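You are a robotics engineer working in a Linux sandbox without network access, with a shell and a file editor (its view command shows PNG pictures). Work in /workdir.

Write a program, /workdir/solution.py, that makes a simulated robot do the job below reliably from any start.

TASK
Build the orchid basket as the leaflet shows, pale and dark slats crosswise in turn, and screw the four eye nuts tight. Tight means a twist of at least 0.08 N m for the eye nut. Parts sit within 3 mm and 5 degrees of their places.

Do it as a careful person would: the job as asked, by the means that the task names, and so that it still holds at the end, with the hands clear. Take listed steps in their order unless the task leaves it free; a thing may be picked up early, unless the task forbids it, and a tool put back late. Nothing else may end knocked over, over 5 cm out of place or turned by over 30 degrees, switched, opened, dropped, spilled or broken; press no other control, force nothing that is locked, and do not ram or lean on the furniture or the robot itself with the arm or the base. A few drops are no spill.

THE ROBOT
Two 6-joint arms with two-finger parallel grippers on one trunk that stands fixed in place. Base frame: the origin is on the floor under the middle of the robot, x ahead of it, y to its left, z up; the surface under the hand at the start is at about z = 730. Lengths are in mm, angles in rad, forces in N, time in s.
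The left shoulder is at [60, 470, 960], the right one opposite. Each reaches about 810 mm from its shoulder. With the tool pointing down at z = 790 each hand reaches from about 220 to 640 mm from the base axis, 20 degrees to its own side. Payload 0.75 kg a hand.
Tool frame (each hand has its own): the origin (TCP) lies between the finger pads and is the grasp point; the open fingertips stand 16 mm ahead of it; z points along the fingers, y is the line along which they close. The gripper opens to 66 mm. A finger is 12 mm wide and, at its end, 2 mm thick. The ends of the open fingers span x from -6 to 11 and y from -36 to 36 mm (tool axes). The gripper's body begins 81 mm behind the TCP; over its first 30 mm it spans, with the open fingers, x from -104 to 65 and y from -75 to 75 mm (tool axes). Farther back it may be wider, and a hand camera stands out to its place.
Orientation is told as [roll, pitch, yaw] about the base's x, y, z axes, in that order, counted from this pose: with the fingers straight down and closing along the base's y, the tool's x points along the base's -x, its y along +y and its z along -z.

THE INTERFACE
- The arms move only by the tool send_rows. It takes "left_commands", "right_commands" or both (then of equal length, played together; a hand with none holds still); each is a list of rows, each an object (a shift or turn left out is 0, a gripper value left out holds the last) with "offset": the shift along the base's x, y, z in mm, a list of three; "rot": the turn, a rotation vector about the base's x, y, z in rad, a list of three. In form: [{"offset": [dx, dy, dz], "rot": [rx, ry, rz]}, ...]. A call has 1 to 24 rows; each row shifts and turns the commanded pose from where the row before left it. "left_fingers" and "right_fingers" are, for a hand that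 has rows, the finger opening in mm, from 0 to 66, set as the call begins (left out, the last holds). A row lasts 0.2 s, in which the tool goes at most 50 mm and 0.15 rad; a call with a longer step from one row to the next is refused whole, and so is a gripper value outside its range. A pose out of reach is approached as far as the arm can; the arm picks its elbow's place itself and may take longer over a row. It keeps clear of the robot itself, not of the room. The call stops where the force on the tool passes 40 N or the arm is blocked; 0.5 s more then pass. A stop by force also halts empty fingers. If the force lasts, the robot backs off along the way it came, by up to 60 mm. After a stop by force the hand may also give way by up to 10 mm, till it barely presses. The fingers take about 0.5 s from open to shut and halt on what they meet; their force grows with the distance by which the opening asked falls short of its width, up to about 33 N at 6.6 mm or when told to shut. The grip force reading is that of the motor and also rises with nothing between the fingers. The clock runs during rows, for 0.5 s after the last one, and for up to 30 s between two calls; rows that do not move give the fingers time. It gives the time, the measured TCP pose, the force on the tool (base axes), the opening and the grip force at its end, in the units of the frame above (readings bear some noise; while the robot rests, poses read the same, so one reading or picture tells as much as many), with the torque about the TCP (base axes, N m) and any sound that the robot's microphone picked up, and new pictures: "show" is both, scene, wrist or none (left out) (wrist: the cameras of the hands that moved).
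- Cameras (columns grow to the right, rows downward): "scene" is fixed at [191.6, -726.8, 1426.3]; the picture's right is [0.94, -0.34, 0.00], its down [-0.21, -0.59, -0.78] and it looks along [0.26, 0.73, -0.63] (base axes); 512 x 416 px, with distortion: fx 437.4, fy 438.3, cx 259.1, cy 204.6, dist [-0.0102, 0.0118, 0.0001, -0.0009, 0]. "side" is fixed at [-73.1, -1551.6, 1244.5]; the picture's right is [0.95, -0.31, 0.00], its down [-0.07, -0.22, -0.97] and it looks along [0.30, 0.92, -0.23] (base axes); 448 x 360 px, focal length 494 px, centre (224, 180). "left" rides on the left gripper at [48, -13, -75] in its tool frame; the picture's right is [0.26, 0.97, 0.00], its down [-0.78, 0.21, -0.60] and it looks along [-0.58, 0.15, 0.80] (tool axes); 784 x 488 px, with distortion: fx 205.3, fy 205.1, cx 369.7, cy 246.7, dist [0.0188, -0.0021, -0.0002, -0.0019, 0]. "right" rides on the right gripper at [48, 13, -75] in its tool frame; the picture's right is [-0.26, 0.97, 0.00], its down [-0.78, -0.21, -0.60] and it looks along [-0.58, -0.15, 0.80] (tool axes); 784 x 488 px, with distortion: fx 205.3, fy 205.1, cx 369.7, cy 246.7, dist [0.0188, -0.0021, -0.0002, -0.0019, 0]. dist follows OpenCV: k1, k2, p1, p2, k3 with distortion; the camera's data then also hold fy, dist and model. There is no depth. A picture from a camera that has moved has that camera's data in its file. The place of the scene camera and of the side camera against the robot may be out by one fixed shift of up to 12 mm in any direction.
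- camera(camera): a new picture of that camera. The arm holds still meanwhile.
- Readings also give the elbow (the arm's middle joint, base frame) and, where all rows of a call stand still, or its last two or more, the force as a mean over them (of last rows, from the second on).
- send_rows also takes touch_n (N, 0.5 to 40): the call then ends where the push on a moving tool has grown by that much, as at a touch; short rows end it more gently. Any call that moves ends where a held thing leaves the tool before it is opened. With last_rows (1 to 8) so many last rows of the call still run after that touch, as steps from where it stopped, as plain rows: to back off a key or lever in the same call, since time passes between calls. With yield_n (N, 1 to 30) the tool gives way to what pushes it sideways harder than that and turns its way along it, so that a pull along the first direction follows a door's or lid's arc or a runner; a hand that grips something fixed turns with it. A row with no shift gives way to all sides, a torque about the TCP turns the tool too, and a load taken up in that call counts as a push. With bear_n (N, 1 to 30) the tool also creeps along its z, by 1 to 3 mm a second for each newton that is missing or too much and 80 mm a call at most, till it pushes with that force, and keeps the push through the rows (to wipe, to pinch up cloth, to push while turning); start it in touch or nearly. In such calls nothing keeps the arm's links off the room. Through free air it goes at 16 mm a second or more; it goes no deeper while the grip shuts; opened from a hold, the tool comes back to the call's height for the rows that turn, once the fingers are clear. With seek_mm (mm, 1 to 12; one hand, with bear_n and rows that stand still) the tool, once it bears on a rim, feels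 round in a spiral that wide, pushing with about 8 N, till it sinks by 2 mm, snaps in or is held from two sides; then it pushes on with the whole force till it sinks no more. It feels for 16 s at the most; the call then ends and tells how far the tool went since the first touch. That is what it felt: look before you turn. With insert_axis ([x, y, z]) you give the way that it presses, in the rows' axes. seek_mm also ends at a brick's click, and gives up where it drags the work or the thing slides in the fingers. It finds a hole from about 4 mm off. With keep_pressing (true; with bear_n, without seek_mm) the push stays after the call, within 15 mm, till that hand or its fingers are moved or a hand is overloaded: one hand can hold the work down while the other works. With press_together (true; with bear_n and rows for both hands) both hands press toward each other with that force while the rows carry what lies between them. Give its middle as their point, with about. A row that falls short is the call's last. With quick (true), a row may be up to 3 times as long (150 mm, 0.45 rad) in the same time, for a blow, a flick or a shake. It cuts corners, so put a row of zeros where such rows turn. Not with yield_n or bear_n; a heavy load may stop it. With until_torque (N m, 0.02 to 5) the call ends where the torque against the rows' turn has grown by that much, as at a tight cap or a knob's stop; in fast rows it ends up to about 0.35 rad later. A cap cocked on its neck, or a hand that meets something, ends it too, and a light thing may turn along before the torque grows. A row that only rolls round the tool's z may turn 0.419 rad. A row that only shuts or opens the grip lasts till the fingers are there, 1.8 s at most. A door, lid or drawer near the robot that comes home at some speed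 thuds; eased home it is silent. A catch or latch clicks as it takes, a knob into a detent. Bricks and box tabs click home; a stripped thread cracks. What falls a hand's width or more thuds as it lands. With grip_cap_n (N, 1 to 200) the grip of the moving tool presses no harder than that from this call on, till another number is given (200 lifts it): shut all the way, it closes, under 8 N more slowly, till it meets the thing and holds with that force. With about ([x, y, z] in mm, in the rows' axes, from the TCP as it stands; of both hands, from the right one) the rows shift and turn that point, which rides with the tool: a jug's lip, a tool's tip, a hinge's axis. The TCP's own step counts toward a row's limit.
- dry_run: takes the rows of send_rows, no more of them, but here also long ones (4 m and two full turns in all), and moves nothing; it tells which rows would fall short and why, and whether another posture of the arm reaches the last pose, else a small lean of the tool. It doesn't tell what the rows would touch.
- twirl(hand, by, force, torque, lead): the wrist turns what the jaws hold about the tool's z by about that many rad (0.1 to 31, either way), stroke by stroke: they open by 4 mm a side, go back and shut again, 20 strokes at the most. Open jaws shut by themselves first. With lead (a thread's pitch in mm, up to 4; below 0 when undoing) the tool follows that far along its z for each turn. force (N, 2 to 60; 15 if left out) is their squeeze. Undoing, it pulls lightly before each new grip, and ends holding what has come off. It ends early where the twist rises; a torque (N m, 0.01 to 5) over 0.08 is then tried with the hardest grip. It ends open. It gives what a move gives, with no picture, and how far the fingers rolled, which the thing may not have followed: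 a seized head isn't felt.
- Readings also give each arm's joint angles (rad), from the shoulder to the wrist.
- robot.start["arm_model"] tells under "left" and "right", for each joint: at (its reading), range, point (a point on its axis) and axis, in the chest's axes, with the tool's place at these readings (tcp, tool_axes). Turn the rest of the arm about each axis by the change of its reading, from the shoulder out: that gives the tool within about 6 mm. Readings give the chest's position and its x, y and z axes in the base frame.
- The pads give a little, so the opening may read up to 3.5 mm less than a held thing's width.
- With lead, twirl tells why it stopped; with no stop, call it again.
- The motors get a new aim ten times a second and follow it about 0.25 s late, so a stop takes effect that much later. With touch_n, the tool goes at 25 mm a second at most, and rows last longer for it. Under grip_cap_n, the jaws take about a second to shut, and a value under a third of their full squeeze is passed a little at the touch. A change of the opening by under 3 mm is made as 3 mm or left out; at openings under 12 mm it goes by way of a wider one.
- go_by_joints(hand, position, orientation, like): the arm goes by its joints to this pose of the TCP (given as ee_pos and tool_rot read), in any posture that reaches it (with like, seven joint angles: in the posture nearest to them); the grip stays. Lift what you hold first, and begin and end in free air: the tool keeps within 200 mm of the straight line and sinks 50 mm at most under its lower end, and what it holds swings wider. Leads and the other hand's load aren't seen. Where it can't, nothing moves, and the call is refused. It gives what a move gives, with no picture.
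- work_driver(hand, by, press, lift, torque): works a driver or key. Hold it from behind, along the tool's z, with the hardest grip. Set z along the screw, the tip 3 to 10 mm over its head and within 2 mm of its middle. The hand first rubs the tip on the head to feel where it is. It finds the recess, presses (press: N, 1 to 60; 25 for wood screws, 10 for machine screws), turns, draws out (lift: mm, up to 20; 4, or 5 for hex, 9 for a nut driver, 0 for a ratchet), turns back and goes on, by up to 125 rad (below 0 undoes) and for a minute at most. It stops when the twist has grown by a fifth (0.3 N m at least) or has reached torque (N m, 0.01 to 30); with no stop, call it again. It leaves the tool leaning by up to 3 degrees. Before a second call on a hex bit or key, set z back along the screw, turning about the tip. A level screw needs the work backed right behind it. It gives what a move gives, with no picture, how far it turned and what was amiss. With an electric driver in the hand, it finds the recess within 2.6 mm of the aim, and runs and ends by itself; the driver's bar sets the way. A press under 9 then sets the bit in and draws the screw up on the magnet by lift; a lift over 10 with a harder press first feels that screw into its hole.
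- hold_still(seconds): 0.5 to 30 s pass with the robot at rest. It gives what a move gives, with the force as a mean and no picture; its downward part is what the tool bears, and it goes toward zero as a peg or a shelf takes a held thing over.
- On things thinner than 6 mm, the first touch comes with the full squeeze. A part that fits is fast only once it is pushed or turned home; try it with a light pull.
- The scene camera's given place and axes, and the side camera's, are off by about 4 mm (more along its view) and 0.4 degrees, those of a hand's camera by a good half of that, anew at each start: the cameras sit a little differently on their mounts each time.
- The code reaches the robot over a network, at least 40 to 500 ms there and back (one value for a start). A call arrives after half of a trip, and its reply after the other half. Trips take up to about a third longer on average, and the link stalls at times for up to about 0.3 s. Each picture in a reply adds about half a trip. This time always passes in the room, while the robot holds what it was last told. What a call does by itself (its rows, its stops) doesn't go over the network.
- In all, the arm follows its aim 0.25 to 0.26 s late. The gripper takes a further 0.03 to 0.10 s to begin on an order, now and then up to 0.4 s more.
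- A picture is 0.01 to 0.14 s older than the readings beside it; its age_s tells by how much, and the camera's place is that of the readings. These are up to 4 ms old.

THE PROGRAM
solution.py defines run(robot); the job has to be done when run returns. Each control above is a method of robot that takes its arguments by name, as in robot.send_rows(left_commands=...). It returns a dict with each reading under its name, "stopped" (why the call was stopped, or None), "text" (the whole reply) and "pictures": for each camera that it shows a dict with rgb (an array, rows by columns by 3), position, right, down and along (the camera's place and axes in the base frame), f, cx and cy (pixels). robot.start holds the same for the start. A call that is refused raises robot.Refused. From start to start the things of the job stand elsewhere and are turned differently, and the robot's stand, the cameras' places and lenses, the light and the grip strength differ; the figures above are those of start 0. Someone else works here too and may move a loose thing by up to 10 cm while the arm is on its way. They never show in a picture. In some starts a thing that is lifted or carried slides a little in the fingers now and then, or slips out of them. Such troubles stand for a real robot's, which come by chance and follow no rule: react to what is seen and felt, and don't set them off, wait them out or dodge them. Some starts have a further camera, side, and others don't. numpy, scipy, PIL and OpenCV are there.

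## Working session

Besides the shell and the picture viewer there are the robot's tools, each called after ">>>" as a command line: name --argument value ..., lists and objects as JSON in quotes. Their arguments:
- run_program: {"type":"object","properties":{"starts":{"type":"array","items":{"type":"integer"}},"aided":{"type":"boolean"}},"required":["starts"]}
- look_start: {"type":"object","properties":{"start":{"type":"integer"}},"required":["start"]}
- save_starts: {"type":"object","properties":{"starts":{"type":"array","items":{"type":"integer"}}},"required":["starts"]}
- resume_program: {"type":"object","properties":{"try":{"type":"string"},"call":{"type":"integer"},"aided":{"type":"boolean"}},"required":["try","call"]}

Start 0 reads:
time_s: 0.0
left_ee_pos: [316.6, 159.9, 1045.4]
left_tool_rot: [0.009, 0.007, 0.0]
left_force: [0.5, 0.2, -0.2]
left_torque: [-0.02, 0.01, -0.04]
left_grip_width: 65.9
left_finger_force: 0.1
left_joint angles: [0.88, 0.154, 0.0, 1.424, 0.0, 1.574, 0.878]
left_elbow: [126.9, 389.1, 1247.1]
right_ee_pos: [342.3, -88.7, 978.4]
right_tool_rot: [-0.012, 0.009, 0.003]
right_force: [-0.1, 0.1, -1.2]
right_torque: [0.02, 0.0, 0.03]
right_grip_width: 65.9
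right_finger_force: 0.1
right_joint angles: [0.934, 0.429, 0.0, 1.241, 0.0, 1.487, 0.93]
right_elbow: [166.0, -326.0, 1208.1]
chest position: [-0.2, 0.1, 959.8]
chest axes: [[1.0, 0.0, 0.0], [0.0, 1.0, 0.0], [0.0, 0.0, 1.0]]
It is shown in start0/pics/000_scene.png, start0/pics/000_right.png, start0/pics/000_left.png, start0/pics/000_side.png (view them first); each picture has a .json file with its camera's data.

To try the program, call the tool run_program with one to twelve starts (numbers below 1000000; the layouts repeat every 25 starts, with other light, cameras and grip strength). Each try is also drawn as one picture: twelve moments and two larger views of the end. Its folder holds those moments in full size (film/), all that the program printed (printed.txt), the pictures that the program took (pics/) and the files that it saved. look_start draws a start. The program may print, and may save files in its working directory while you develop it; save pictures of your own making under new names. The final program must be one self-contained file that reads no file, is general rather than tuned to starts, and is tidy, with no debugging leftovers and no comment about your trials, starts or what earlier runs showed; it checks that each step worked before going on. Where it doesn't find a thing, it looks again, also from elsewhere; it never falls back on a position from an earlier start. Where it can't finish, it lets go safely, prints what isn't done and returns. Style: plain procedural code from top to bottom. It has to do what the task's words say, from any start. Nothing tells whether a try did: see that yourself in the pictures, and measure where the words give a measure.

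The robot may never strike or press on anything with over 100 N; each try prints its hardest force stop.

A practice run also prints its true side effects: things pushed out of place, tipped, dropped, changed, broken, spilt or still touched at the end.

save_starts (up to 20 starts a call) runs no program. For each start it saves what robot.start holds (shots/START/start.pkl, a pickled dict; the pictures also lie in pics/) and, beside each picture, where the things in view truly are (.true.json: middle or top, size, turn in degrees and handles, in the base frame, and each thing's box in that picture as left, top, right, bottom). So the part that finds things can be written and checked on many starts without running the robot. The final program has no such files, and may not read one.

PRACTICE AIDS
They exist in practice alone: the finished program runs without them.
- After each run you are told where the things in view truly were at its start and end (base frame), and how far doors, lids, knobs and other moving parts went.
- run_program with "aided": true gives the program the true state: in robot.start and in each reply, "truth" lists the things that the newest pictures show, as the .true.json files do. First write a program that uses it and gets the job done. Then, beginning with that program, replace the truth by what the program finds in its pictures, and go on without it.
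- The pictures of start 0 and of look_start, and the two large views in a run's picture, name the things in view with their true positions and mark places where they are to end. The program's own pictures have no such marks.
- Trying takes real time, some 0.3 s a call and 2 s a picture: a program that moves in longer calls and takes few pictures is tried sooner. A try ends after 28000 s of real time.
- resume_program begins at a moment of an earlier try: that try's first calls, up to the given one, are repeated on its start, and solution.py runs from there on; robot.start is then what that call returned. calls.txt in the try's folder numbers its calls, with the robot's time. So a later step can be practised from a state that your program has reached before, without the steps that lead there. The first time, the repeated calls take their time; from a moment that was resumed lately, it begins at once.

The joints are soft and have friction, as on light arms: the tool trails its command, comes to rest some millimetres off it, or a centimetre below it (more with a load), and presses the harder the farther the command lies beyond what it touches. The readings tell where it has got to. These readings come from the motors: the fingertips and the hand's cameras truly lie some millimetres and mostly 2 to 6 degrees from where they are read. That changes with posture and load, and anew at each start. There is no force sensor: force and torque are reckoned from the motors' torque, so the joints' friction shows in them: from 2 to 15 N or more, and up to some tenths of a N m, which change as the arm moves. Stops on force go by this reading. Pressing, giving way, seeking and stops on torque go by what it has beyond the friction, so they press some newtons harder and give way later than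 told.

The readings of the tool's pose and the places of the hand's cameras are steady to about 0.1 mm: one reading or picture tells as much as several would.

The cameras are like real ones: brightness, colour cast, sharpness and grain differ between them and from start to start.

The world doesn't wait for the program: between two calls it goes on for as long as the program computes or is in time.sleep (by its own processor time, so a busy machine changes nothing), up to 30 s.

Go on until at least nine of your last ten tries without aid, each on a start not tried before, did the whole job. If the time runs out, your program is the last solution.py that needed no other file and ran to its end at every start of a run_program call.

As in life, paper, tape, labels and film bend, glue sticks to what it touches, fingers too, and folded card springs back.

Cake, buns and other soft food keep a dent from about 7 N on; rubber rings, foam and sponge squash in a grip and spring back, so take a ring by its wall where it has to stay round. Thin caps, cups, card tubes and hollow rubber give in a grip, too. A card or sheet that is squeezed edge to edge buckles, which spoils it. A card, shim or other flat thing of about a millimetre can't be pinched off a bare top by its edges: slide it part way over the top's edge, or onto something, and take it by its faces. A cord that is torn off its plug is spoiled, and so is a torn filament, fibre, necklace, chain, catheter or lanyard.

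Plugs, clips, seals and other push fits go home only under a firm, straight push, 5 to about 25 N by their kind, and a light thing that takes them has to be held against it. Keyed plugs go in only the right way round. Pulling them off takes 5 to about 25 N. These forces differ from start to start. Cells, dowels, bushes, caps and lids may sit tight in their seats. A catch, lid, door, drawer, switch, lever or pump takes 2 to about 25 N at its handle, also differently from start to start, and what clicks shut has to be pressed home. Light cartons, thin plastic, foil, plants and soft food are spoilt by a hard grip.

```bash
cd /workdir; ls -laR . | head -60; nproc; free -g; python3 -c "import cv2, scipy, numpy; print(cv2.__version__, scipy.__version__, numpy.__version__)"
```

```text
.:
total 16
drwxr-xr-x  4 agent agent 4096 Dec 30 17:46 .
drwxr-xr-x 22 root  root  4096 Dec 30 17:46 ..
drwxr-xr-x  2 agent agent 4096 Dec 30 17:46 pics
drwxr-xr-x  3 agent agent 4096 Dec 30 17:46 start0

./pics:
total 8
drwxr-xr-x 2 agent agent 4096 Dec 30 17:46 .
drwxr-xr-x 4 agent agent 4096 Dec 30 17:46 ..

./start0:
total 12
drwxr-xr-x 3 agent agent 4096 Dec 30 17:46 .
drwxr-xr-x 4 agent agent 4096 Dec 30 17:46 ..
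drwxr-xr-x 2 agent agent 4096 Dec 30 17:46 pics

./start0/pics:
total 1528
drwxr-xr-x 2 agent agent   4096 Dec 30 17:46 .
drwxr-xr-x 3 agent agent   4096 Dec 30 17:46 ..
-rw-r--r-- 1 agent agent    274 Jan  1  1970 000_left.json
-rw-r--r-- 1 agent agent 486112 Jan  1  1970 000_left.png
-rw-r--r-- 1 agent agent    277 Jan  1  1970 000_right.json
-rw-r--r-- 1 agent agent 500585 Jan  1  1970 000_right.png
-rw-r--r-- 1 agent agent    276 Jan  1  1970 000_scene.json
-rw-r--r-- 1 agent agent 305718 Jan  1  1970 000_scene.png
-rw-r--r-- 1 agent agent    198 Jan  1  1970 000_side.json
-rw-r--r-- 1 agent agent 237742 Jan  1  1970 000_side.png
2
               total        used        free      shared  buff/cache   available
Mem:               3           0           3           0           0           3
Swap:              0           0           0
4.12.0 1.16.1 2.3.5
```

View /workdir/start0/pics/000_scene.png

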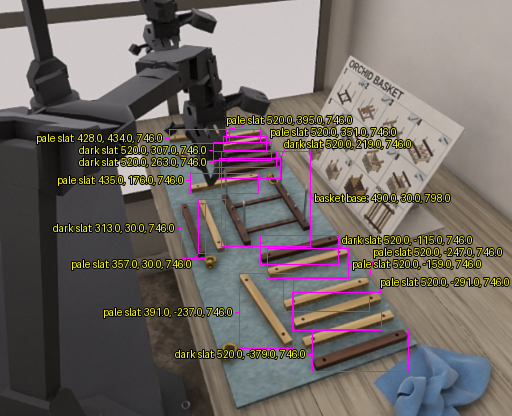

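View /workdir/start0/pics/000_right.png

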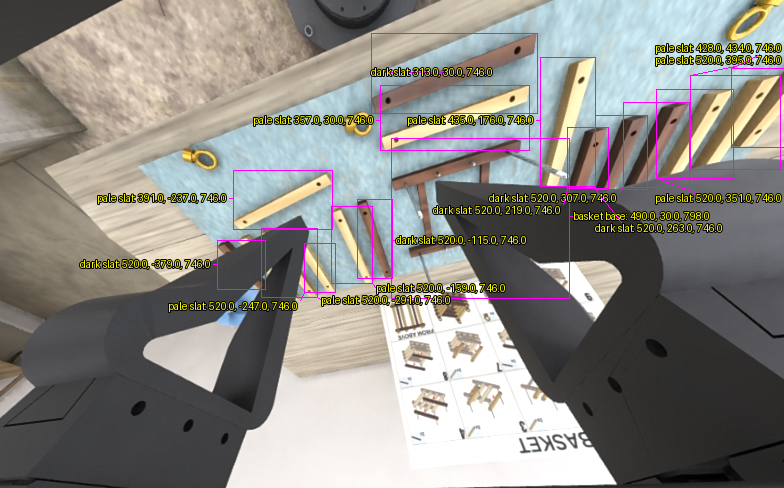

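View /workdir/start0/pics/000_left.png

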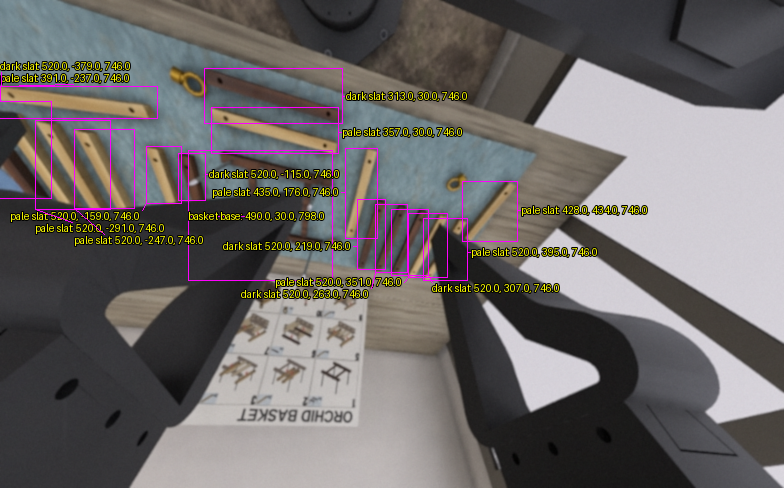

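View /workdir/start0/pics/000_side.png

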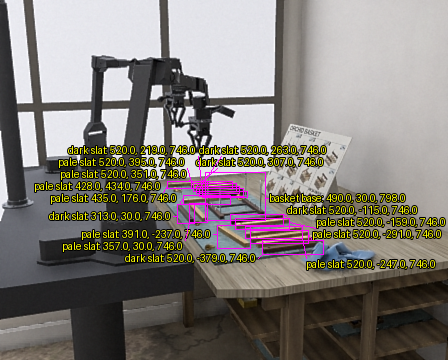

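>>> save_starts --starts '[0,1,2,3,4,5,6,7,8,9,10,11,12,13,14,15,16,17,18,19]'

```text
shots/0: start.pkl, pics/000_scene.true.json, pics/000_right.true.json, pics/000_left.true.json, pics/000_side.true.json
shots/1: start.pkl, pics/000_scene.true.json, pics/000_right.true.json, pics/000_left.true.json, pics/000_side.true.json
shots/2: start.pkl, pics/000_scene.true.json, pics/000_right.true.json, pics/000_left.true.json, pics/000_side.true.json
shots/3: start.pkl, pics/000_scene.true.json, pics/000_right.true.json, pics/000_left.true.json, pics/000_side.true.json
shots/4: start.pkl, pics/000_scene.true.json, pics/000_right.true.json, pics/000_left.true.json, pics/000_side.true.json
shots/5: start.pkl, pics/000_scene.true.json, pics/000_right.true.json, pics/000_left.true.json, pics/000_side.true.json
shots/6: start.pkl, pics/000_scene.true.json, pics/000_right.true.json, pics/000_left.true.json, pics/000_side.true.json
shots/7: start.pkl, pics/000_scene.true.json, pics/000_right.true.json, pics/000_left.true.json, pics/000_side.true.json
shots/8: start.pkl, pics/000_scene.true.json, pics/000_right.true.json, pics/000_left.true.json, pics/000_side.true.json
shots/9: start.pkl, pics/000_scene.true.json, pics/000_right.true.json, pics/000_left.true.json, pics/000_side.true.json
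shots/10: start.pkl, pics/000_scene.true.json, pics/000_right.true.json, pics/000_left.true.json, pics/000_side.true.json
shots/11: start.pkl, pics/000_scene.true.json, pics/000_right.true.json, pics/000_left.true.json, pics/000_side.true.json
shots/12: start.pkl, pics/000_scene.true.json, pics/000_right.true.json, pics/000_left.true.json, pics/000_side.true.json
shots/13: start.pkl, pics/000_scene.true.json, pics/000_right.true.json, pics/000_left.true.json, pics/000_side.true.json
shots/14: start.pkl, pics/000_scene.true.json, pics/000_right.true.json, pics/000_left.true.json, pics/000_side.true.json
shots/15: start.pkl, pics/000_scene.true.json, pics/000_right.true.json, pics/000_left.true.json, pics/000_side.true.json
shots/16: start.pkl, pics/000_scene.true.json, pics/000_right.true.json, pics/000_left.true.json, pics/000_side.true.json
shots/17: start.pkl, pics/000_scene.true.json, pics/000_right.true.json, pics/000_left.true.json, pics/000_side.true.json
shots/18: start.pkl, pics/000_scene.true.json, pics/000_right.true.json, pics/000_left.true.json, pics/000_side.true.json
shots/19: start.pkl, pics/000_scene.true.json, pics/000_right.true.json, pics/000_left.true.json, pics/000_side.true.json
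```

```bash
cd /workdir; cat start0/pics/*.json; ls shots shots/0 shots/0/pics; cat shots/0/pics/*scene.true.json
```

```text
{"position": [269.2, 146.7, 1120.7], "right": [-0.2563, 0.9665, 0.0103], "down": [0.7796, 0.2005, 0.5933], "along": [0.5714, 0.16, -0.8049], "f": 205.3, "cx": 369.7, "cy": 246.7, "fy": 205.1, "dist": [0.0188, -0.0021, -0.0002, -0.0019, 0], "model": "radial", "age_s": 0.113}{"position": [295.0, -75.8, 1053.5], "right": [0.2521, 0.9676, -0.013], "down": [0.7817, -0.1957, 0.5922], "along": [0.5704, -0.1594, -0.8057], "f": 205.3, "cx": 369.7, "cy": 246.7, "fy": 205.1, "dist": [0.0188, -0.0021, -0.0002, -0.0019, 0], "model": "radial", "age_s": 0.104}{"position": [191.6, -726.8, 1426.3], "right": [0.9415, -0.3369, 0.0], "down": [-0.2122, -0.5928, -0.7769], "along": [0.2618, 0.7314, -0.6297], "f": 437.4, "cx": 259.1, "cy": 204.6, "fy": 438.3, "dist": [-0.0102, 0.0118, 0.0001, -0.0009, 0], "model": "radial", "age_s": 0.115}{"position": [-73.1, -1551.6, 1244.5], "right": [0.9499, -0.3124, 0.0], "down": [-0.0713, -0.2168, -0.9736], "along": [0.3042, 0.9249, -0.2282], "f": 494.5, "cx": 224.0, "cy": 180.0, "age_s": 0.113}shots:
0
1
10
11
12
13
14
15
16
17
18
19
2
3
4
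5
6
7
8
9

shots/0:
pics
start.pkl

shots/0/pics:
000_left.json
000_left.png
000_left.true.json
000_right.json
000_right.png
000_right.true.json
000_scene.json
000_scene.png
000_scene.true.json
000_side.json
000_side.png
000_side.true.json
{"time_s": 0.0, "things": [{"name": "basket base", "centre": [490.0, 30.0, 798.0], "size": [180.0, 160.0, 119.0], "yaw": -90.0, "tilt": 0, "foot_top_z": [739.0, 858.0], "box": [221, 151, 310, 246]}, {"name": "pale slat", "centre": [435.0, 176.0, 746.0], "size": [180.0, 16.0, 14.0], "yaw": 179.0, "tilt": 0, "foot_top_z": [739.0, 753.0], "box": [190, 173, 258, 193]}, {"name": "pale slat", "centre": [391.0, -237.0, 746.0], "size": [180.0, 16.0, 14.0], "yaw": 99.0, "tilt": 0, "foot_top_z": [739.0, 753.0], "box": [239, 273, 293, 348]}, {"name": "pale slat", "centre": [520.0, 351.0, 746.0], "size": [180.0, 16.0, 14.0], "yaw": 0.0, "tilt": 0, "foot_top_z": [739.0, 753.0], "box": [223, 136, 266, 150]}, {"name": "pale slat", "centre": [357.0, 30.0, 746.0], "size": [180.0, 16.0, 14.0], "yaw": -90.0, "tilt": 0, "foot_top_z": [739.0, 753.0], "box": [198, 199, 225, 253]}, {"name": "dark slat", "centre": [520.0, -115.0, 746.0], "size": [180.0, 16.0, 14.0], "yaw": 0.0, "tilt": 0, "foot_top_z": [739.0, 753.0], "box": [260, 235, 338, 264]}, {"name": "dark slat", "centre": [520.0, 307.0, 746.0], "size": [180.0, 16.0, 14.0], "yaw": 0.0, "tilt": 0, "foot_top_z": [739.0, 753.0], "box": [213, 142, 271, 160]}, {"name": "pale slat", "centre": [520.0, -159.0, 746.0], "size": [180.0, 16.0, 14.0], "yaw": 0.0, "tilt": 0, "foot_top_z": [739.0, 753.0], "box": [267, 248, 348, 278]}, {"name": "pale slat", "centre": [520.0, 395.0, 746.0], "size": [180.0, 16.0, 14.0], "yaw": 0.0, "tilt": 0, "foot_top_z": [739.0, 753.0], "box": [226, 129, 260, 142]}, {"name": "dark slat",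 "centre": [313.0, 30.0, 746.0], "size": [180.0, 16.0, 14.0], "yaw": -90.0, "tilt": 0, "foot_top_z": [739.0, 753.0], "box": [181, 203, 205, 258]}, {"name": "dark slat", "centre": [520.0, 263.0, 746.0], "size": [180.0, 16.0, 14.0], "yaw": 0.0, "tilt": 0, "foot_top_z": [739.0, 753.0], "box": [213, 151, 276, 167]}, {"name": "pale slat", "centre": [520.0, -291.0, 746.0], "size": [180.0, 16.0, 14.0], "yaw": 0.0, "tilt": 0, "foot_top_z": [739.0, 753.0], "box": [292, 292, 381, 330]}, {"name": "pale slat", "centre": [428.0, 434.0, 746.0], "size": [180.0, 16.0, 14.0], "yaw": -6.0, "tilt": 0, "foot_top_z": [739.0, 753.0], "box": [169, 129, 229, 143]}, {"name": "dark slat", "centre": [520.0, 219.0, 746.0], "size": [180.0, 16.0, 14.0], "yaw": 0.0, "tilt": 0, "foot_top_z": [739.0, 753.0], "box": [219, 158, 280, 178]}, {"name": "dark slat", "centre": [520.0, -379.0, 746.0], "size": [180.0, 16.0, 14.0], "yaw": 0.0, "tilt": 0, "foot_top_z": [739.0, 753.0], "box": [312, 329, 408, 371]}, {"name": "pale slat", "centre": [520.0, -247.0, 746.0], "size": [180.0, 16.0, 14.0], "yaw": 0.0, "tilt": 0, "foot_top_z": [739.0, 753.0], "box": [283, 277, 369, 311]}]}
```

```bash
cd /workdir; cat > show_truth.py <<'E'
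import json,glob,sys,pickle
for s in map(int,sys.argv[1:]):
    th={}
    for f in glob.glob(f'shots/{s}/pics/*.true.json'):
        for t in json.load(open(f))['things']:
            th[(t['name'],tuple(t['centre']))]=t
    print('start',s,len(th))
    for k in sorted(th): t=th[k]; print('  ',t['name'],t['centre'],t['size'],t['yaw'],t['tilt'],t['foot_top_z'],{a:b for a,b in t.items() if a not in('name','centre','size','yaw','tilt','foot_top_z','box')})
E
python3 show_truth.py 0 1 2 3; python3 -c "
import pickle
d=pickle.load(open('shots/0/start.pkl','rb'))
for k,v in d.items():
    if k!='pictures': print(k,v)
for k,v in d['pictures'].items(): print(k,{a:(b if a!='rgb' else b.shape) for a,b in v.items()})
"
```

```text
start 0 16
   basket base [490.0, 30.0, 798.0] [180.0, 160.0, 119.0] -90.0 0 [739.0, 858.0] {}
   dark slat [313.0, 30.0, 746.0] [180.0, 16.0, 14.0] -90.0 0 [739.0, 753.0] {}
   dark slat [520.0, -379.0, 746.0] [180.0, 16.0, 14.0] 0.0 0 [739.0, 753.0] {}
   dark slat [520.0, -115.0, 746.0] [180.0, 16.0, 14.0] 0.0 0 [739.0, 753.0] {}
   dark slat [520.0, 219.0, 746.0] [180.0, 16.0, 14.0] 0.0 0 [739.0, 753.0] {}
   dark slat [520.0, 263.0, 746.0] [180.0, 16.0, 14.0] 0.0 0 [739.0, 753.0] {}
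   dark slat [520.0, 307.0, 746.0] [180.0, 16.0, 14.0] 0.0 0 [739.0, 753.0] {}
   pale slat [357.0, 30.0, 746.0] [180.0, 16.0, 14.0] -90.0 0 [739.0, 753.0] {}
   pale slat [391.0, -237.0, 746.0] [180.0, 16.0, 14.0] 99.0 0 [739.0, 753.0] {}
   pale slat [428.0, 434.0, 746.0] [180.0, 16.0, 14.0] -6.0 0 [739.0, 753.0] {}
   pale slat [435.0, 176.0, 746.0] [180.0, 16.0, 14.0] 179.0 0 [739.0, 753.0] {}
   pale slat [520.0, -291.0, 746.0] [180.0, 16.0, 14.0] 0.0 0 [739.0, 753.0] {}
   pale slat [520.0, -247.0, 746.0] [180.0, 16.0, 14.0] 0.0 0 [739.0, 753.0] {}
   pale slat [520.0, -159.0, 746.0] [180.0, 16.0, 14.0] 0.0 0 [739.0, 753.0] {}
   pale slat [520.0, 351.0, 746.0] [180.0, 16.0, 14.0] 0.0 0 [739.0, 753.0] {}
   pale slat [520.0, 395.0, 746.0] [180.0, 16.0, 14.0] 0.0 0 [739.0, 753.0] {}
start 1 16
   basket base [540.0, 80.0, 798.0] [180.0, 160.0, 119.0] -90.0 0 [739.0, 858.0] {}
   dark slat [349.0, -40.0, 746.0] [180.0, 16.0, 14.0] 94.0 0 [739.0, 753.0] {}
   dark slat [561.0, 195.0, 746.0] [180.0, 16.0, 14.0] 179.0 0 [739.0, 753.0] {}
   dark slat [570.0, -329.0, 746.0] [180.0, 16.0, 14.0] 0.0 0 [739.0, 753.0] {}
   dark slat [570.0, -65.0, 746.0] [180.0, 16.0, 14.0] 0.0 0 [739.0, 753.0] {}
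   dark slat [570.0, 313.0, 746.0] [180.0, 16.0, 14.0] 0.0 0 [739.0, 753.0] {}
   dark slat [570.0, 357.0, 746.0] [180.0, 16.0, 14.0] 0.0 0 [739.0, 753.0] {}
   pale slat [419.0, 124.0, 746.0] [180.0, 16.0, 14.0] -98.0 0 [739.0, 753.0] {}
   pale slat [570.0, -241.0, 746.0] [180.0, 16.0, 14.0] 0.0 0 [739.0, 753.0] {}
   pale slat [570.0, -197.0, 746.0] [180.0, 16.0, 14.0] 0.0 0 [739.0, 753.0] {}
   pale slat [570.0, -153.0, 746.0] [180.0, 16.0, 14.0] 0.0 0 [739.0, 753.0] {}
   pale slat [570.0, -109.0, 746.0] [180.0, 16.0, 14.0] 0.0 0 [739.0, 753.0] {}
   pale slat [570.0, 225.0, 746.0] [180.0, 16.0, 14.0] 0.0 0 [739.0, 753.0] {}
   pale slat [570.0, 401.0, 746.0] [180.0, 16.0, 14.0] 0.0 0 [739.0, 753.0] {}
   pale slat [570.0, 445.0, 746.0] [180.0, 16.0, 14.0] 0.0 0 [739.0, 753.0] {}
   pale slat [570.0, 489.0, 746.0] [180.0, 16.0, 14.0] 0.0 0 [739.0, 753.0] {}
start 2 16
   basket base [490.0, 30.0, 798.0] [180.0, 160.0, 119.0] -90.0 0 [739.0, 858.0] {}
   dark slat [313.0, 30.0, 746.0] [180.0, 16.0, 14.0] -90.0 0 [739.0, 753.0] {}
   dark slat [520.0, -379.0, 746.0] [180.0, 16.0, 14.0] 0.0 0 [739.0, 753.0] {}
   dark slat [520.0, -115.0, 746.0] [180.0, 16.0, 14.0] 0.0 0 [739.0, 753.0] {}
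   dark slat [520.0, 219.0, 746.0] [180.0, 16.0, 14.0] 0.0 0 [739.0, 753.0] {}
   dark slat [520.0, 263.0, 746.0] [180.0, 16.0, 14.0] 0.0 0 [739.0, 753.0] {}
   dark slat [520.0, 307.0, 746.0] [180.0, 16.0, 14.0] 0.0 0 [739.0, 753.0] {}
   pale slat [357.0, 30.0, 746.0] [180.0, 16.0, 14.0] -90.0 0 [739.0, 753.0] {}
   pale slat [520.0, -291.0, 746.0] [180.0, 16.0, 14.0] 0.0 0 [739.0, 753.0] {}
   pale slat [520.0, -247.0, 746.0] [180.0, 16.0, 14.0] 0.0 0 [739.0, 753.0] {}
   pale slat [520.0, -203.0, 746.0] [180.0, 16.0, 14.0] 0.0 0 [739.0, 753.0] {}
   pale slat [520.0, -159.0, 746.0] [180.0, 16.0, 14.0] 0.0 0 [739.0, 753.0] {}
   pale slat [520.0, 175.0, 746.0] [180.0, 16.0, 14.0] 0.0 0 [739.0, 753.0] {}
   pale slat [520.0, 351.0, 746.0] [180.0, 16.0, 14.0] 0.0 0 [739.0, 753.0] {}
   pale slat [520.0, 395.0, 746.0] [180.0, 16.0, 14.0] 0.0 0 [739.0, 753.0] {}
   pale slat [520.0, 439.0, 746.0] [180.0, 16.0, 14.0] 0.0 0 [739.0, 753.0] {}
start 3 16
   basket base [498.0, 35.0, 798.0] [180.0, 160.0, 119.0] -40.0 0 [739.0, 858.0] {}
   dark slat [313.0, 30.0, 746.0] [180.0, 16.0, 14.0] -90.0 0 [739.0, 753.0] {}
   dark slat [323.0, -196.0, 746.0] [180.0, 16.0, 14.0] -97.0 0 [739.0, 753.0] {}
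   dark slat [520.0, -379.0, 746.0] [180.0, 16.0, 14.0] 0.0 0 [739.0, 753.0] {}
   dark slat [520.0, 219.0, 746.0] [180.0, 16.0, 14.0] 0.0 0 [739.0, 753.0] {}
   dark slat [520.0, 263.0, 746.0] [180.0, 16.0, 14.0] 0.0 0 [739.0, 753.0] {}
   dark slat [520.0, 307.0, 746.0] [180.0, 16.0, 14.0] 0.0 0 [739.0, 753.0] {}
   pale slat [357.0, 30.0, 746.0] [180.0, 16.0, 14.0] -90.0 0 [739.0, 753.0] {}
   pale slat [401.0, 359.0, 746.0] [180.0, 16.0, 14.0] -88.0 0 [739.0, 753.0] {}
   pale slat [405.0, -202.0, 746.0] [180.0, 16.0, 14.0] 89.0 0 [739.0, 753.0] {}
   pale slat [520.0, -291.0, 746.0] [180.0, 16.0, 14.0] 0.0 0 [739.0, 753.0] {}
   pale slat [520.0, -247.0, 746.0] [180.0, 16.0, 14.0] 0.0 0 [739.0, 753.0] {}
   pale slat [520.0, -159.0, 746.0] [180.0, 16.0, 14.0] 0.0 0 [739.0, 753.0] {}
   pale slat [520.0, 175.0, 746.0] [180.0, 16.0, 14.0] 0.0 0 [739.0, 753.0] {}
   pale slat [520.0, 351.0, 746.0] [180.0, 16.0, 14.0] 0.0 0 [739.0, 753.0] {}
   pale slat [520.0, 439.0, 746.0] [180.0, 16.0, 14.0] 0.0 0 [739.0, 753.0] {}
stopped None
text time_s: 0.0
left_ee_pos: [316.6, 159.9, 1045.4]
left_tool_rot: [0.009, 0.007, 0.0]
left_force: [0.5, 0.2, -0.2]
left_torque: [-0.02, 0.01, -0.04]
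left_grip_width: 65.9
left_finger_force: 0.1
left_joint angles: [0.88, 0.154, 0.0, 1.424, 0.0, 1.574, 0.878]
left_elbow: [126.9, 389.1, 1247.1]
right_ee_pos: [342.3, -88.7, 978.4]
right_tool_rot: [-0.012, 0.009, 0.003]
right_force: [-0.1, 0.1, -1.2]
right_torque: [0.02, 0.0, 0.03]
right_grip_width: 65.9
right_finger_force: 0.1
right_joint angles: [0.934, 0.429, 0.0, 1.241, 0.0, 1.487, 0.93]
right_elbow: [166.0, -326.0, 1208.1]
chest position: [-0.2, 0.1, 959.8]
chest axes: [[1.0, 0.0, 0.0], [0.0, 1.0, 0.0], [0.0, 0.0, 1.0]]
time_s 0.0
left_ee_pos [316.6, 159.9, 1045.4]
left_tool_rot [0.009, 0.007, 0.0]
left_force [0.5, 0.2, -0.2]
left_torque [-0.02, 0.01, -0.04]
left_grip_width 65.9
left_finger_force 0.1
left_joint angles [0.88, 0.154, 0.0, 1.424, 0.0, 1.574, 0.878]
left_elbow [126.9, 389.1, 1247.1]
right_ee_pos [342.3, -88.7, 978.4]
right_tool_rot [-0.012, 0.009, 0.003]
right_force [-0.1, 0.1, -1.2]
right_torque [0.02, 0.0, 0.03]
right_grip_width 65.9
right_finger_force 0.1
right_joint angles [0.934, 0.429, 0.0, 1.241, 0.0, 1.487, 0.93]
right_elbow [166.0, -326.0, 1208.1]
chest position [-0.2, 0.1, 959.8]
chest axes [[1.0, 0.0, 0.0], [0.0, 1.0, 0.0], [0.0, 0.0, 1.0]]
arm_model {'left': {'at': [0.87982, 0.15359, 0.0, 1.42506, 0.00035, 1.57394, 0.87842], 'range': [[-3.05433, 3.05433], [-1.81514, 1.22173], [0.0, 0.0], [0.03491, 3.10669], [-3.05433, 3.05433], [-1.8326, 2.19911], [-3.05433, 3.05433]], 'point': [[60.0, 470.0, -48.0], [60.0, 470.0, 0.0], [60.0, 470.0, 0.0], [126.8, 389.3, 287.4], [254.2, 235.1, 285.8], [317.9, 158.1, 285.0], [317.2, 159.0, 180.2]], 'axis': [[0.0, 0.0, -1.0], [0.7706, 0.6373, 0.0], [0.0, 0.0, 0.0], [0.7706, 0.6373, 0.0], [-0.6373, 0.7706, 0.0079], [0.7706, 0.6373, -0.0004], [0.0073, -0.0083, 0.9999]], 'slides': [False, False, False, False, False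, False, False], 'tcp': [316.6, 159.7, 85.3], 'tool_axes': [[-1.0, 0.0006, 0.0065], [0.0007, 1.0, 0.0083], [-0.0065, 0.0083, -0.9999]]}, 'right': {'at': [0.93375, 0.42865, 0.0, 1.24163, 0.00035, 1.4865, 0.92974], 'range': [[-3.05433, 3.05433], [-1.81514, 1.22173], [0.0, 0.0], [0.03491, 3.10669], [-3.05433, 3.05433], [-1.8326, 2.19911], [-3.05433, 3.05433]], 'point': [[60.0, -470.0, -48.1], [60.0, -470.0, 0.0], [60.0, -470.0, 0.0], [166.4, -326.2, 248.1], [284.8, -166.3, 228.2], [344.0, -86.3, 218.3], [343.0, -87.5, 113.6]], 'axis': [[0.0, 0.0, 1.0], [-0.8038, 0.5948, 0.0], [0.0, 0.0, 0.0], [-0.8038, 0.5948, 0.0], [0.5919, 0.7999, -0.0994], [-0.8038, 0.5949, 0.0003], [-0.0093, -0.012, -0.9999]], 'slides': [False, False, False, False, False, False, False], 'tcp': [342.2, -88.7, 18.6], 'tool_axes': [[-1.0, -0.0031, 0.0085], [-0.0032, 0.9999, -0.012], [-0.0085, -0.012, -0.9999]]}}
scene {'position': array([ 191.6, -726.8, 1426.3]), 'right': array([ 0.9415, -0.3369,  0.    ]), 'down': array([-0.2122, -0.5928, -0.7769]), 'along': array([ 0.2618,  0.7314, -0.6297]), 'f': 437.4, 'cx': 259.1, 'cy': 204.6, 'fy': 438.3, 'dist': array([-0.0102,  0.0118,  0.0001, -0.0009,  0.    ]), 'model': 'radial', 'age_s': 0.115, 'rgb': (416, 512, 3)}
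right {'position': array([ 295. ,  -75.8, 1053.5]), 'right': array([ 0.2521,  0.9676, -0.013 ]), 'down': array([ 0.7817, -0.1957,  0.5922]), 'along': array([ 0.5704, -0.1594, -0.8057]), 'f': 205.3, 'cx': 369.7, 'cy': 246.7, 'fy': 205.1, 'dist': array([ 0.0188, -0.0021, -0.0002, -0.0019,  0.    ]), 'model': 'radial', 'age_s': 0.104, 'rgb': (488, 784, 3)}
left {'position': array([ 269.2,  146.7, 1120.7]), 'right': array([-0.2563,  0.9665,  0.0103]), 'down': array([0.7796, 0.2005, 0.5933]), 'along': array([ 0.5714,  0.16  , -0.8049]), 'f': 205.3, 'cx': 369.7, 'cy': 246.7, 'fy': 205.1, 'dist': array([ 0.0188, -0.0021, -0.0002, -0.0019,  0.    ]), 'model': 'radial', 'age_s': 0.113, 'rgb': (488, 784, 3)}
side {'position': array([  -73.1, -1551.6,  1244.5]), 'right': array([ 0.9499, -0.3124,  0.    ]), 'down': array([-0.0713, -0.2168, -0.9736]), 'along': array([ 0.3042,  0.9249, -0.2282]), 'f': 494.5, 'cx': 224.0, 'cy': 180.0, 'age_s': 0.113, 'rgb': (360, 448, 3)}
```

```bash
cd /workdir; python3 -c "
from PIL import Image
W=Image.new('RGB',(512*4,416*3))
for i in range(12):
    W.paste(Image.open(f'shots/{i}/pics/000_scene.png'),(512*(i%4),416*(i//4)))
W.save('/tmp/a.png')
Image.open('shots/0/pics/000_scene.png').resize((1536,1248),Image.LANCZOS).save('/tmp/b.png')
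"
```

```text
(no output)
```

View /tmp/a.png

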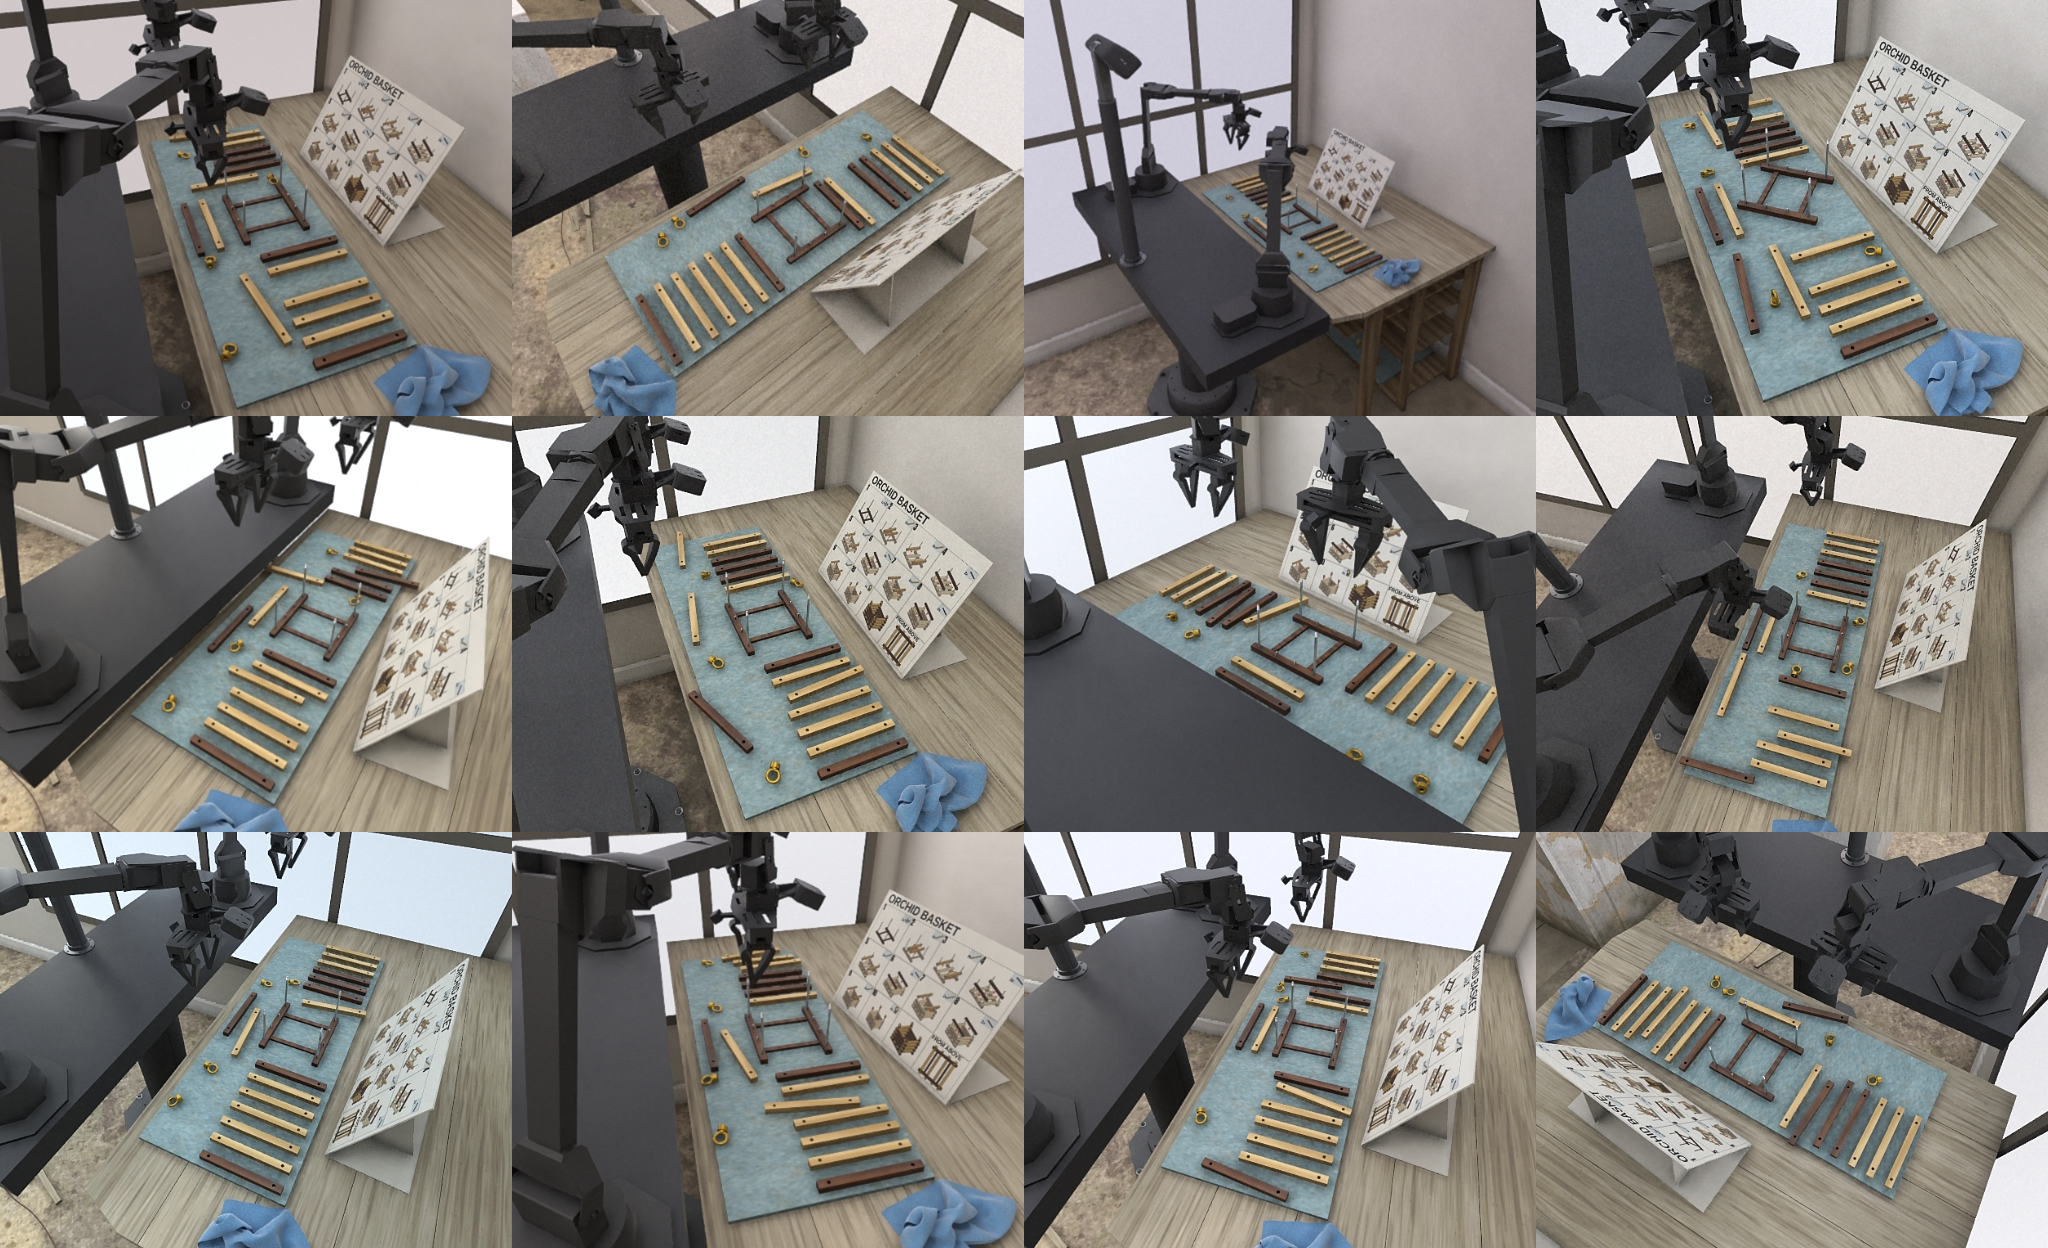

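View /tmp/b.png

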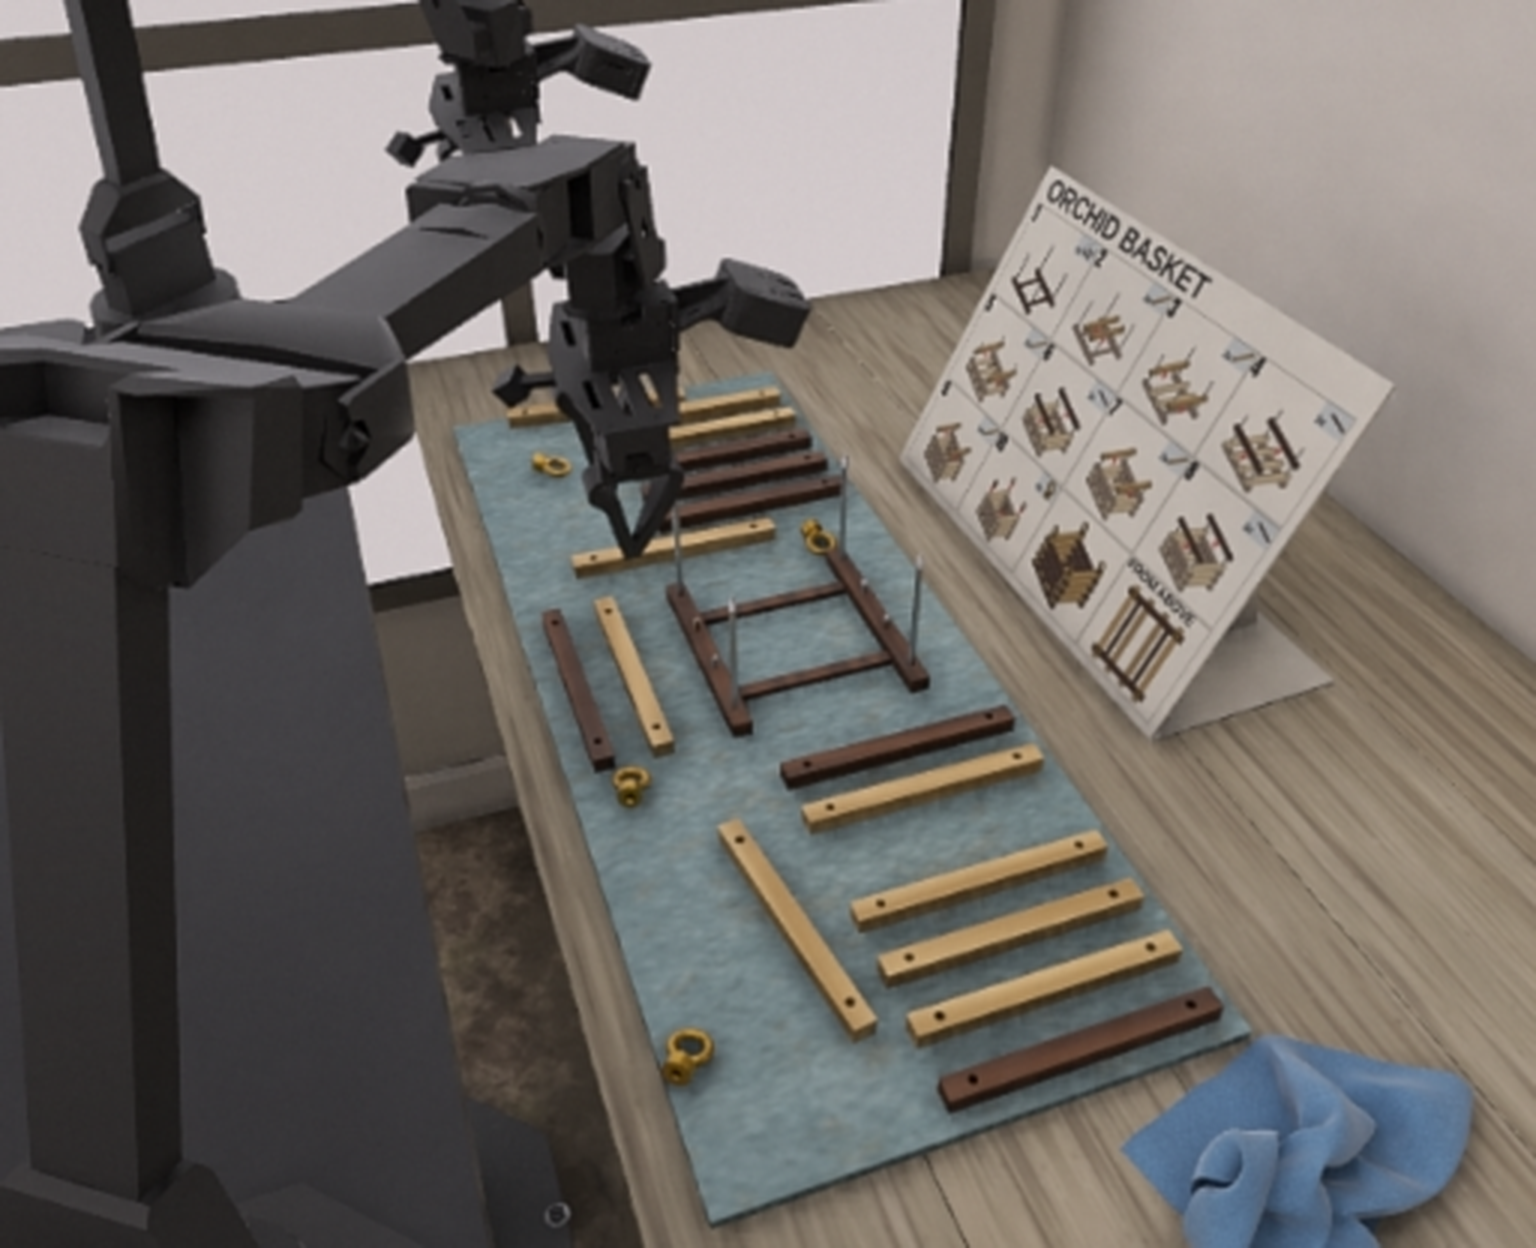

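>>> save_starts --starts '[20,21,22,23,24,25,26,27,28,29,30,31,32,33,34,35,36,37,38,39]'

```text
shots/20: start.pkl, pics/000_scene.true.json, pics/000_right.true.json, pics/000_left.true.json, pics/000_side.true.json
shots/21: start.pkl, pics/000_scene.true.json, pics/000_right.true.json, pics/000_left.true.json, pics/000_side.true.json
shots/22: start.pkl, pics/000_scene.true.json, pics/000_right.true.json, pics/000_left.true.json, pics/000_side.true.json
shots/23: start.pkl, pics/000_scene.true.json, pics/000_right.true.json, pics/000_left.true.json, pics/000_side.true.json
shots/24: start.pkl, pics/000_scene.true.json, pics/000_right.true.json, pics/000_left.true.json, pics/000_side.true.json
shots/25: start.pkl, pics/000_scene.true.json, pics/000_right.true.json, pics/000_left.true.json, pics/000_side.true.json
shots/26: start.pkl, pics/000_scene.true.json, pics/000_right.true.json, pics/000_left.true.json, pics/000_side.true.json
shots/27: start.pkl, pics/000_scene.true.json, pics/000_right.true.json, pics/000_left.true.json, pics/000_side.true.json
shots/28: start.pkl, pics/000_scene.true.json, pics/000_right.true.json, pics/000_left.true.json, pics/000_side.true.json
shots/29: start.pkl, pics/000_scene.true.json, pics/000_right.true.json, pics/000_left.true.json, pics/000_side.true.json
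shots/30: start.pkl, pics/000_scene.true.json, pics/000_right.true.json, pics/000_left.true.json, pics/000_side.true.json
shots/31: start.pkl, pics/000_scene.true.json, pics/000_right.true.json, pics/000_left.true.json, pics/000_side.true.json
shots/32: start.pkl, pics/000_scene.true.json, pics/000_right.true.json, pics/000_left.true.json, pics/000_side.true.json
shots/33: start.pkl, pics/000_scene.true.json, pics/000_right.true.json, pics/000_left.true.json, pics/000_side.true.json
shots/34: start.pkl, pics/000_scene.true.json, pics/000_right.true.json, pics/000_left.true.json, pics/000_side.true.json
shots/35: start.pkl, pics/000_scene.true.json, pics/000_right.true.json, pics/000_left.true.json, pics/000_side.true.json
shots/36: start.pkl, pics/000_scene.true.json, pics/000_right.true.json, pics/000_left.true.json, pics/000_side.true.json
shots/37: start.pkl, pics/000_scene.true.json, pics/000_right.true.json, pics/000_left.true.json, pics/000_side.true.json
shots/38: start.pkl, pics/000_scene.true.json, pics/000_right.true.json, pics/000_left.true.json, pics/000_side.true.json
shots/39: start.pkl, pics/000_scene.true.json, pics/000_right.true.json, pics/000_left.true.json, pics/000_side.true.json
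```

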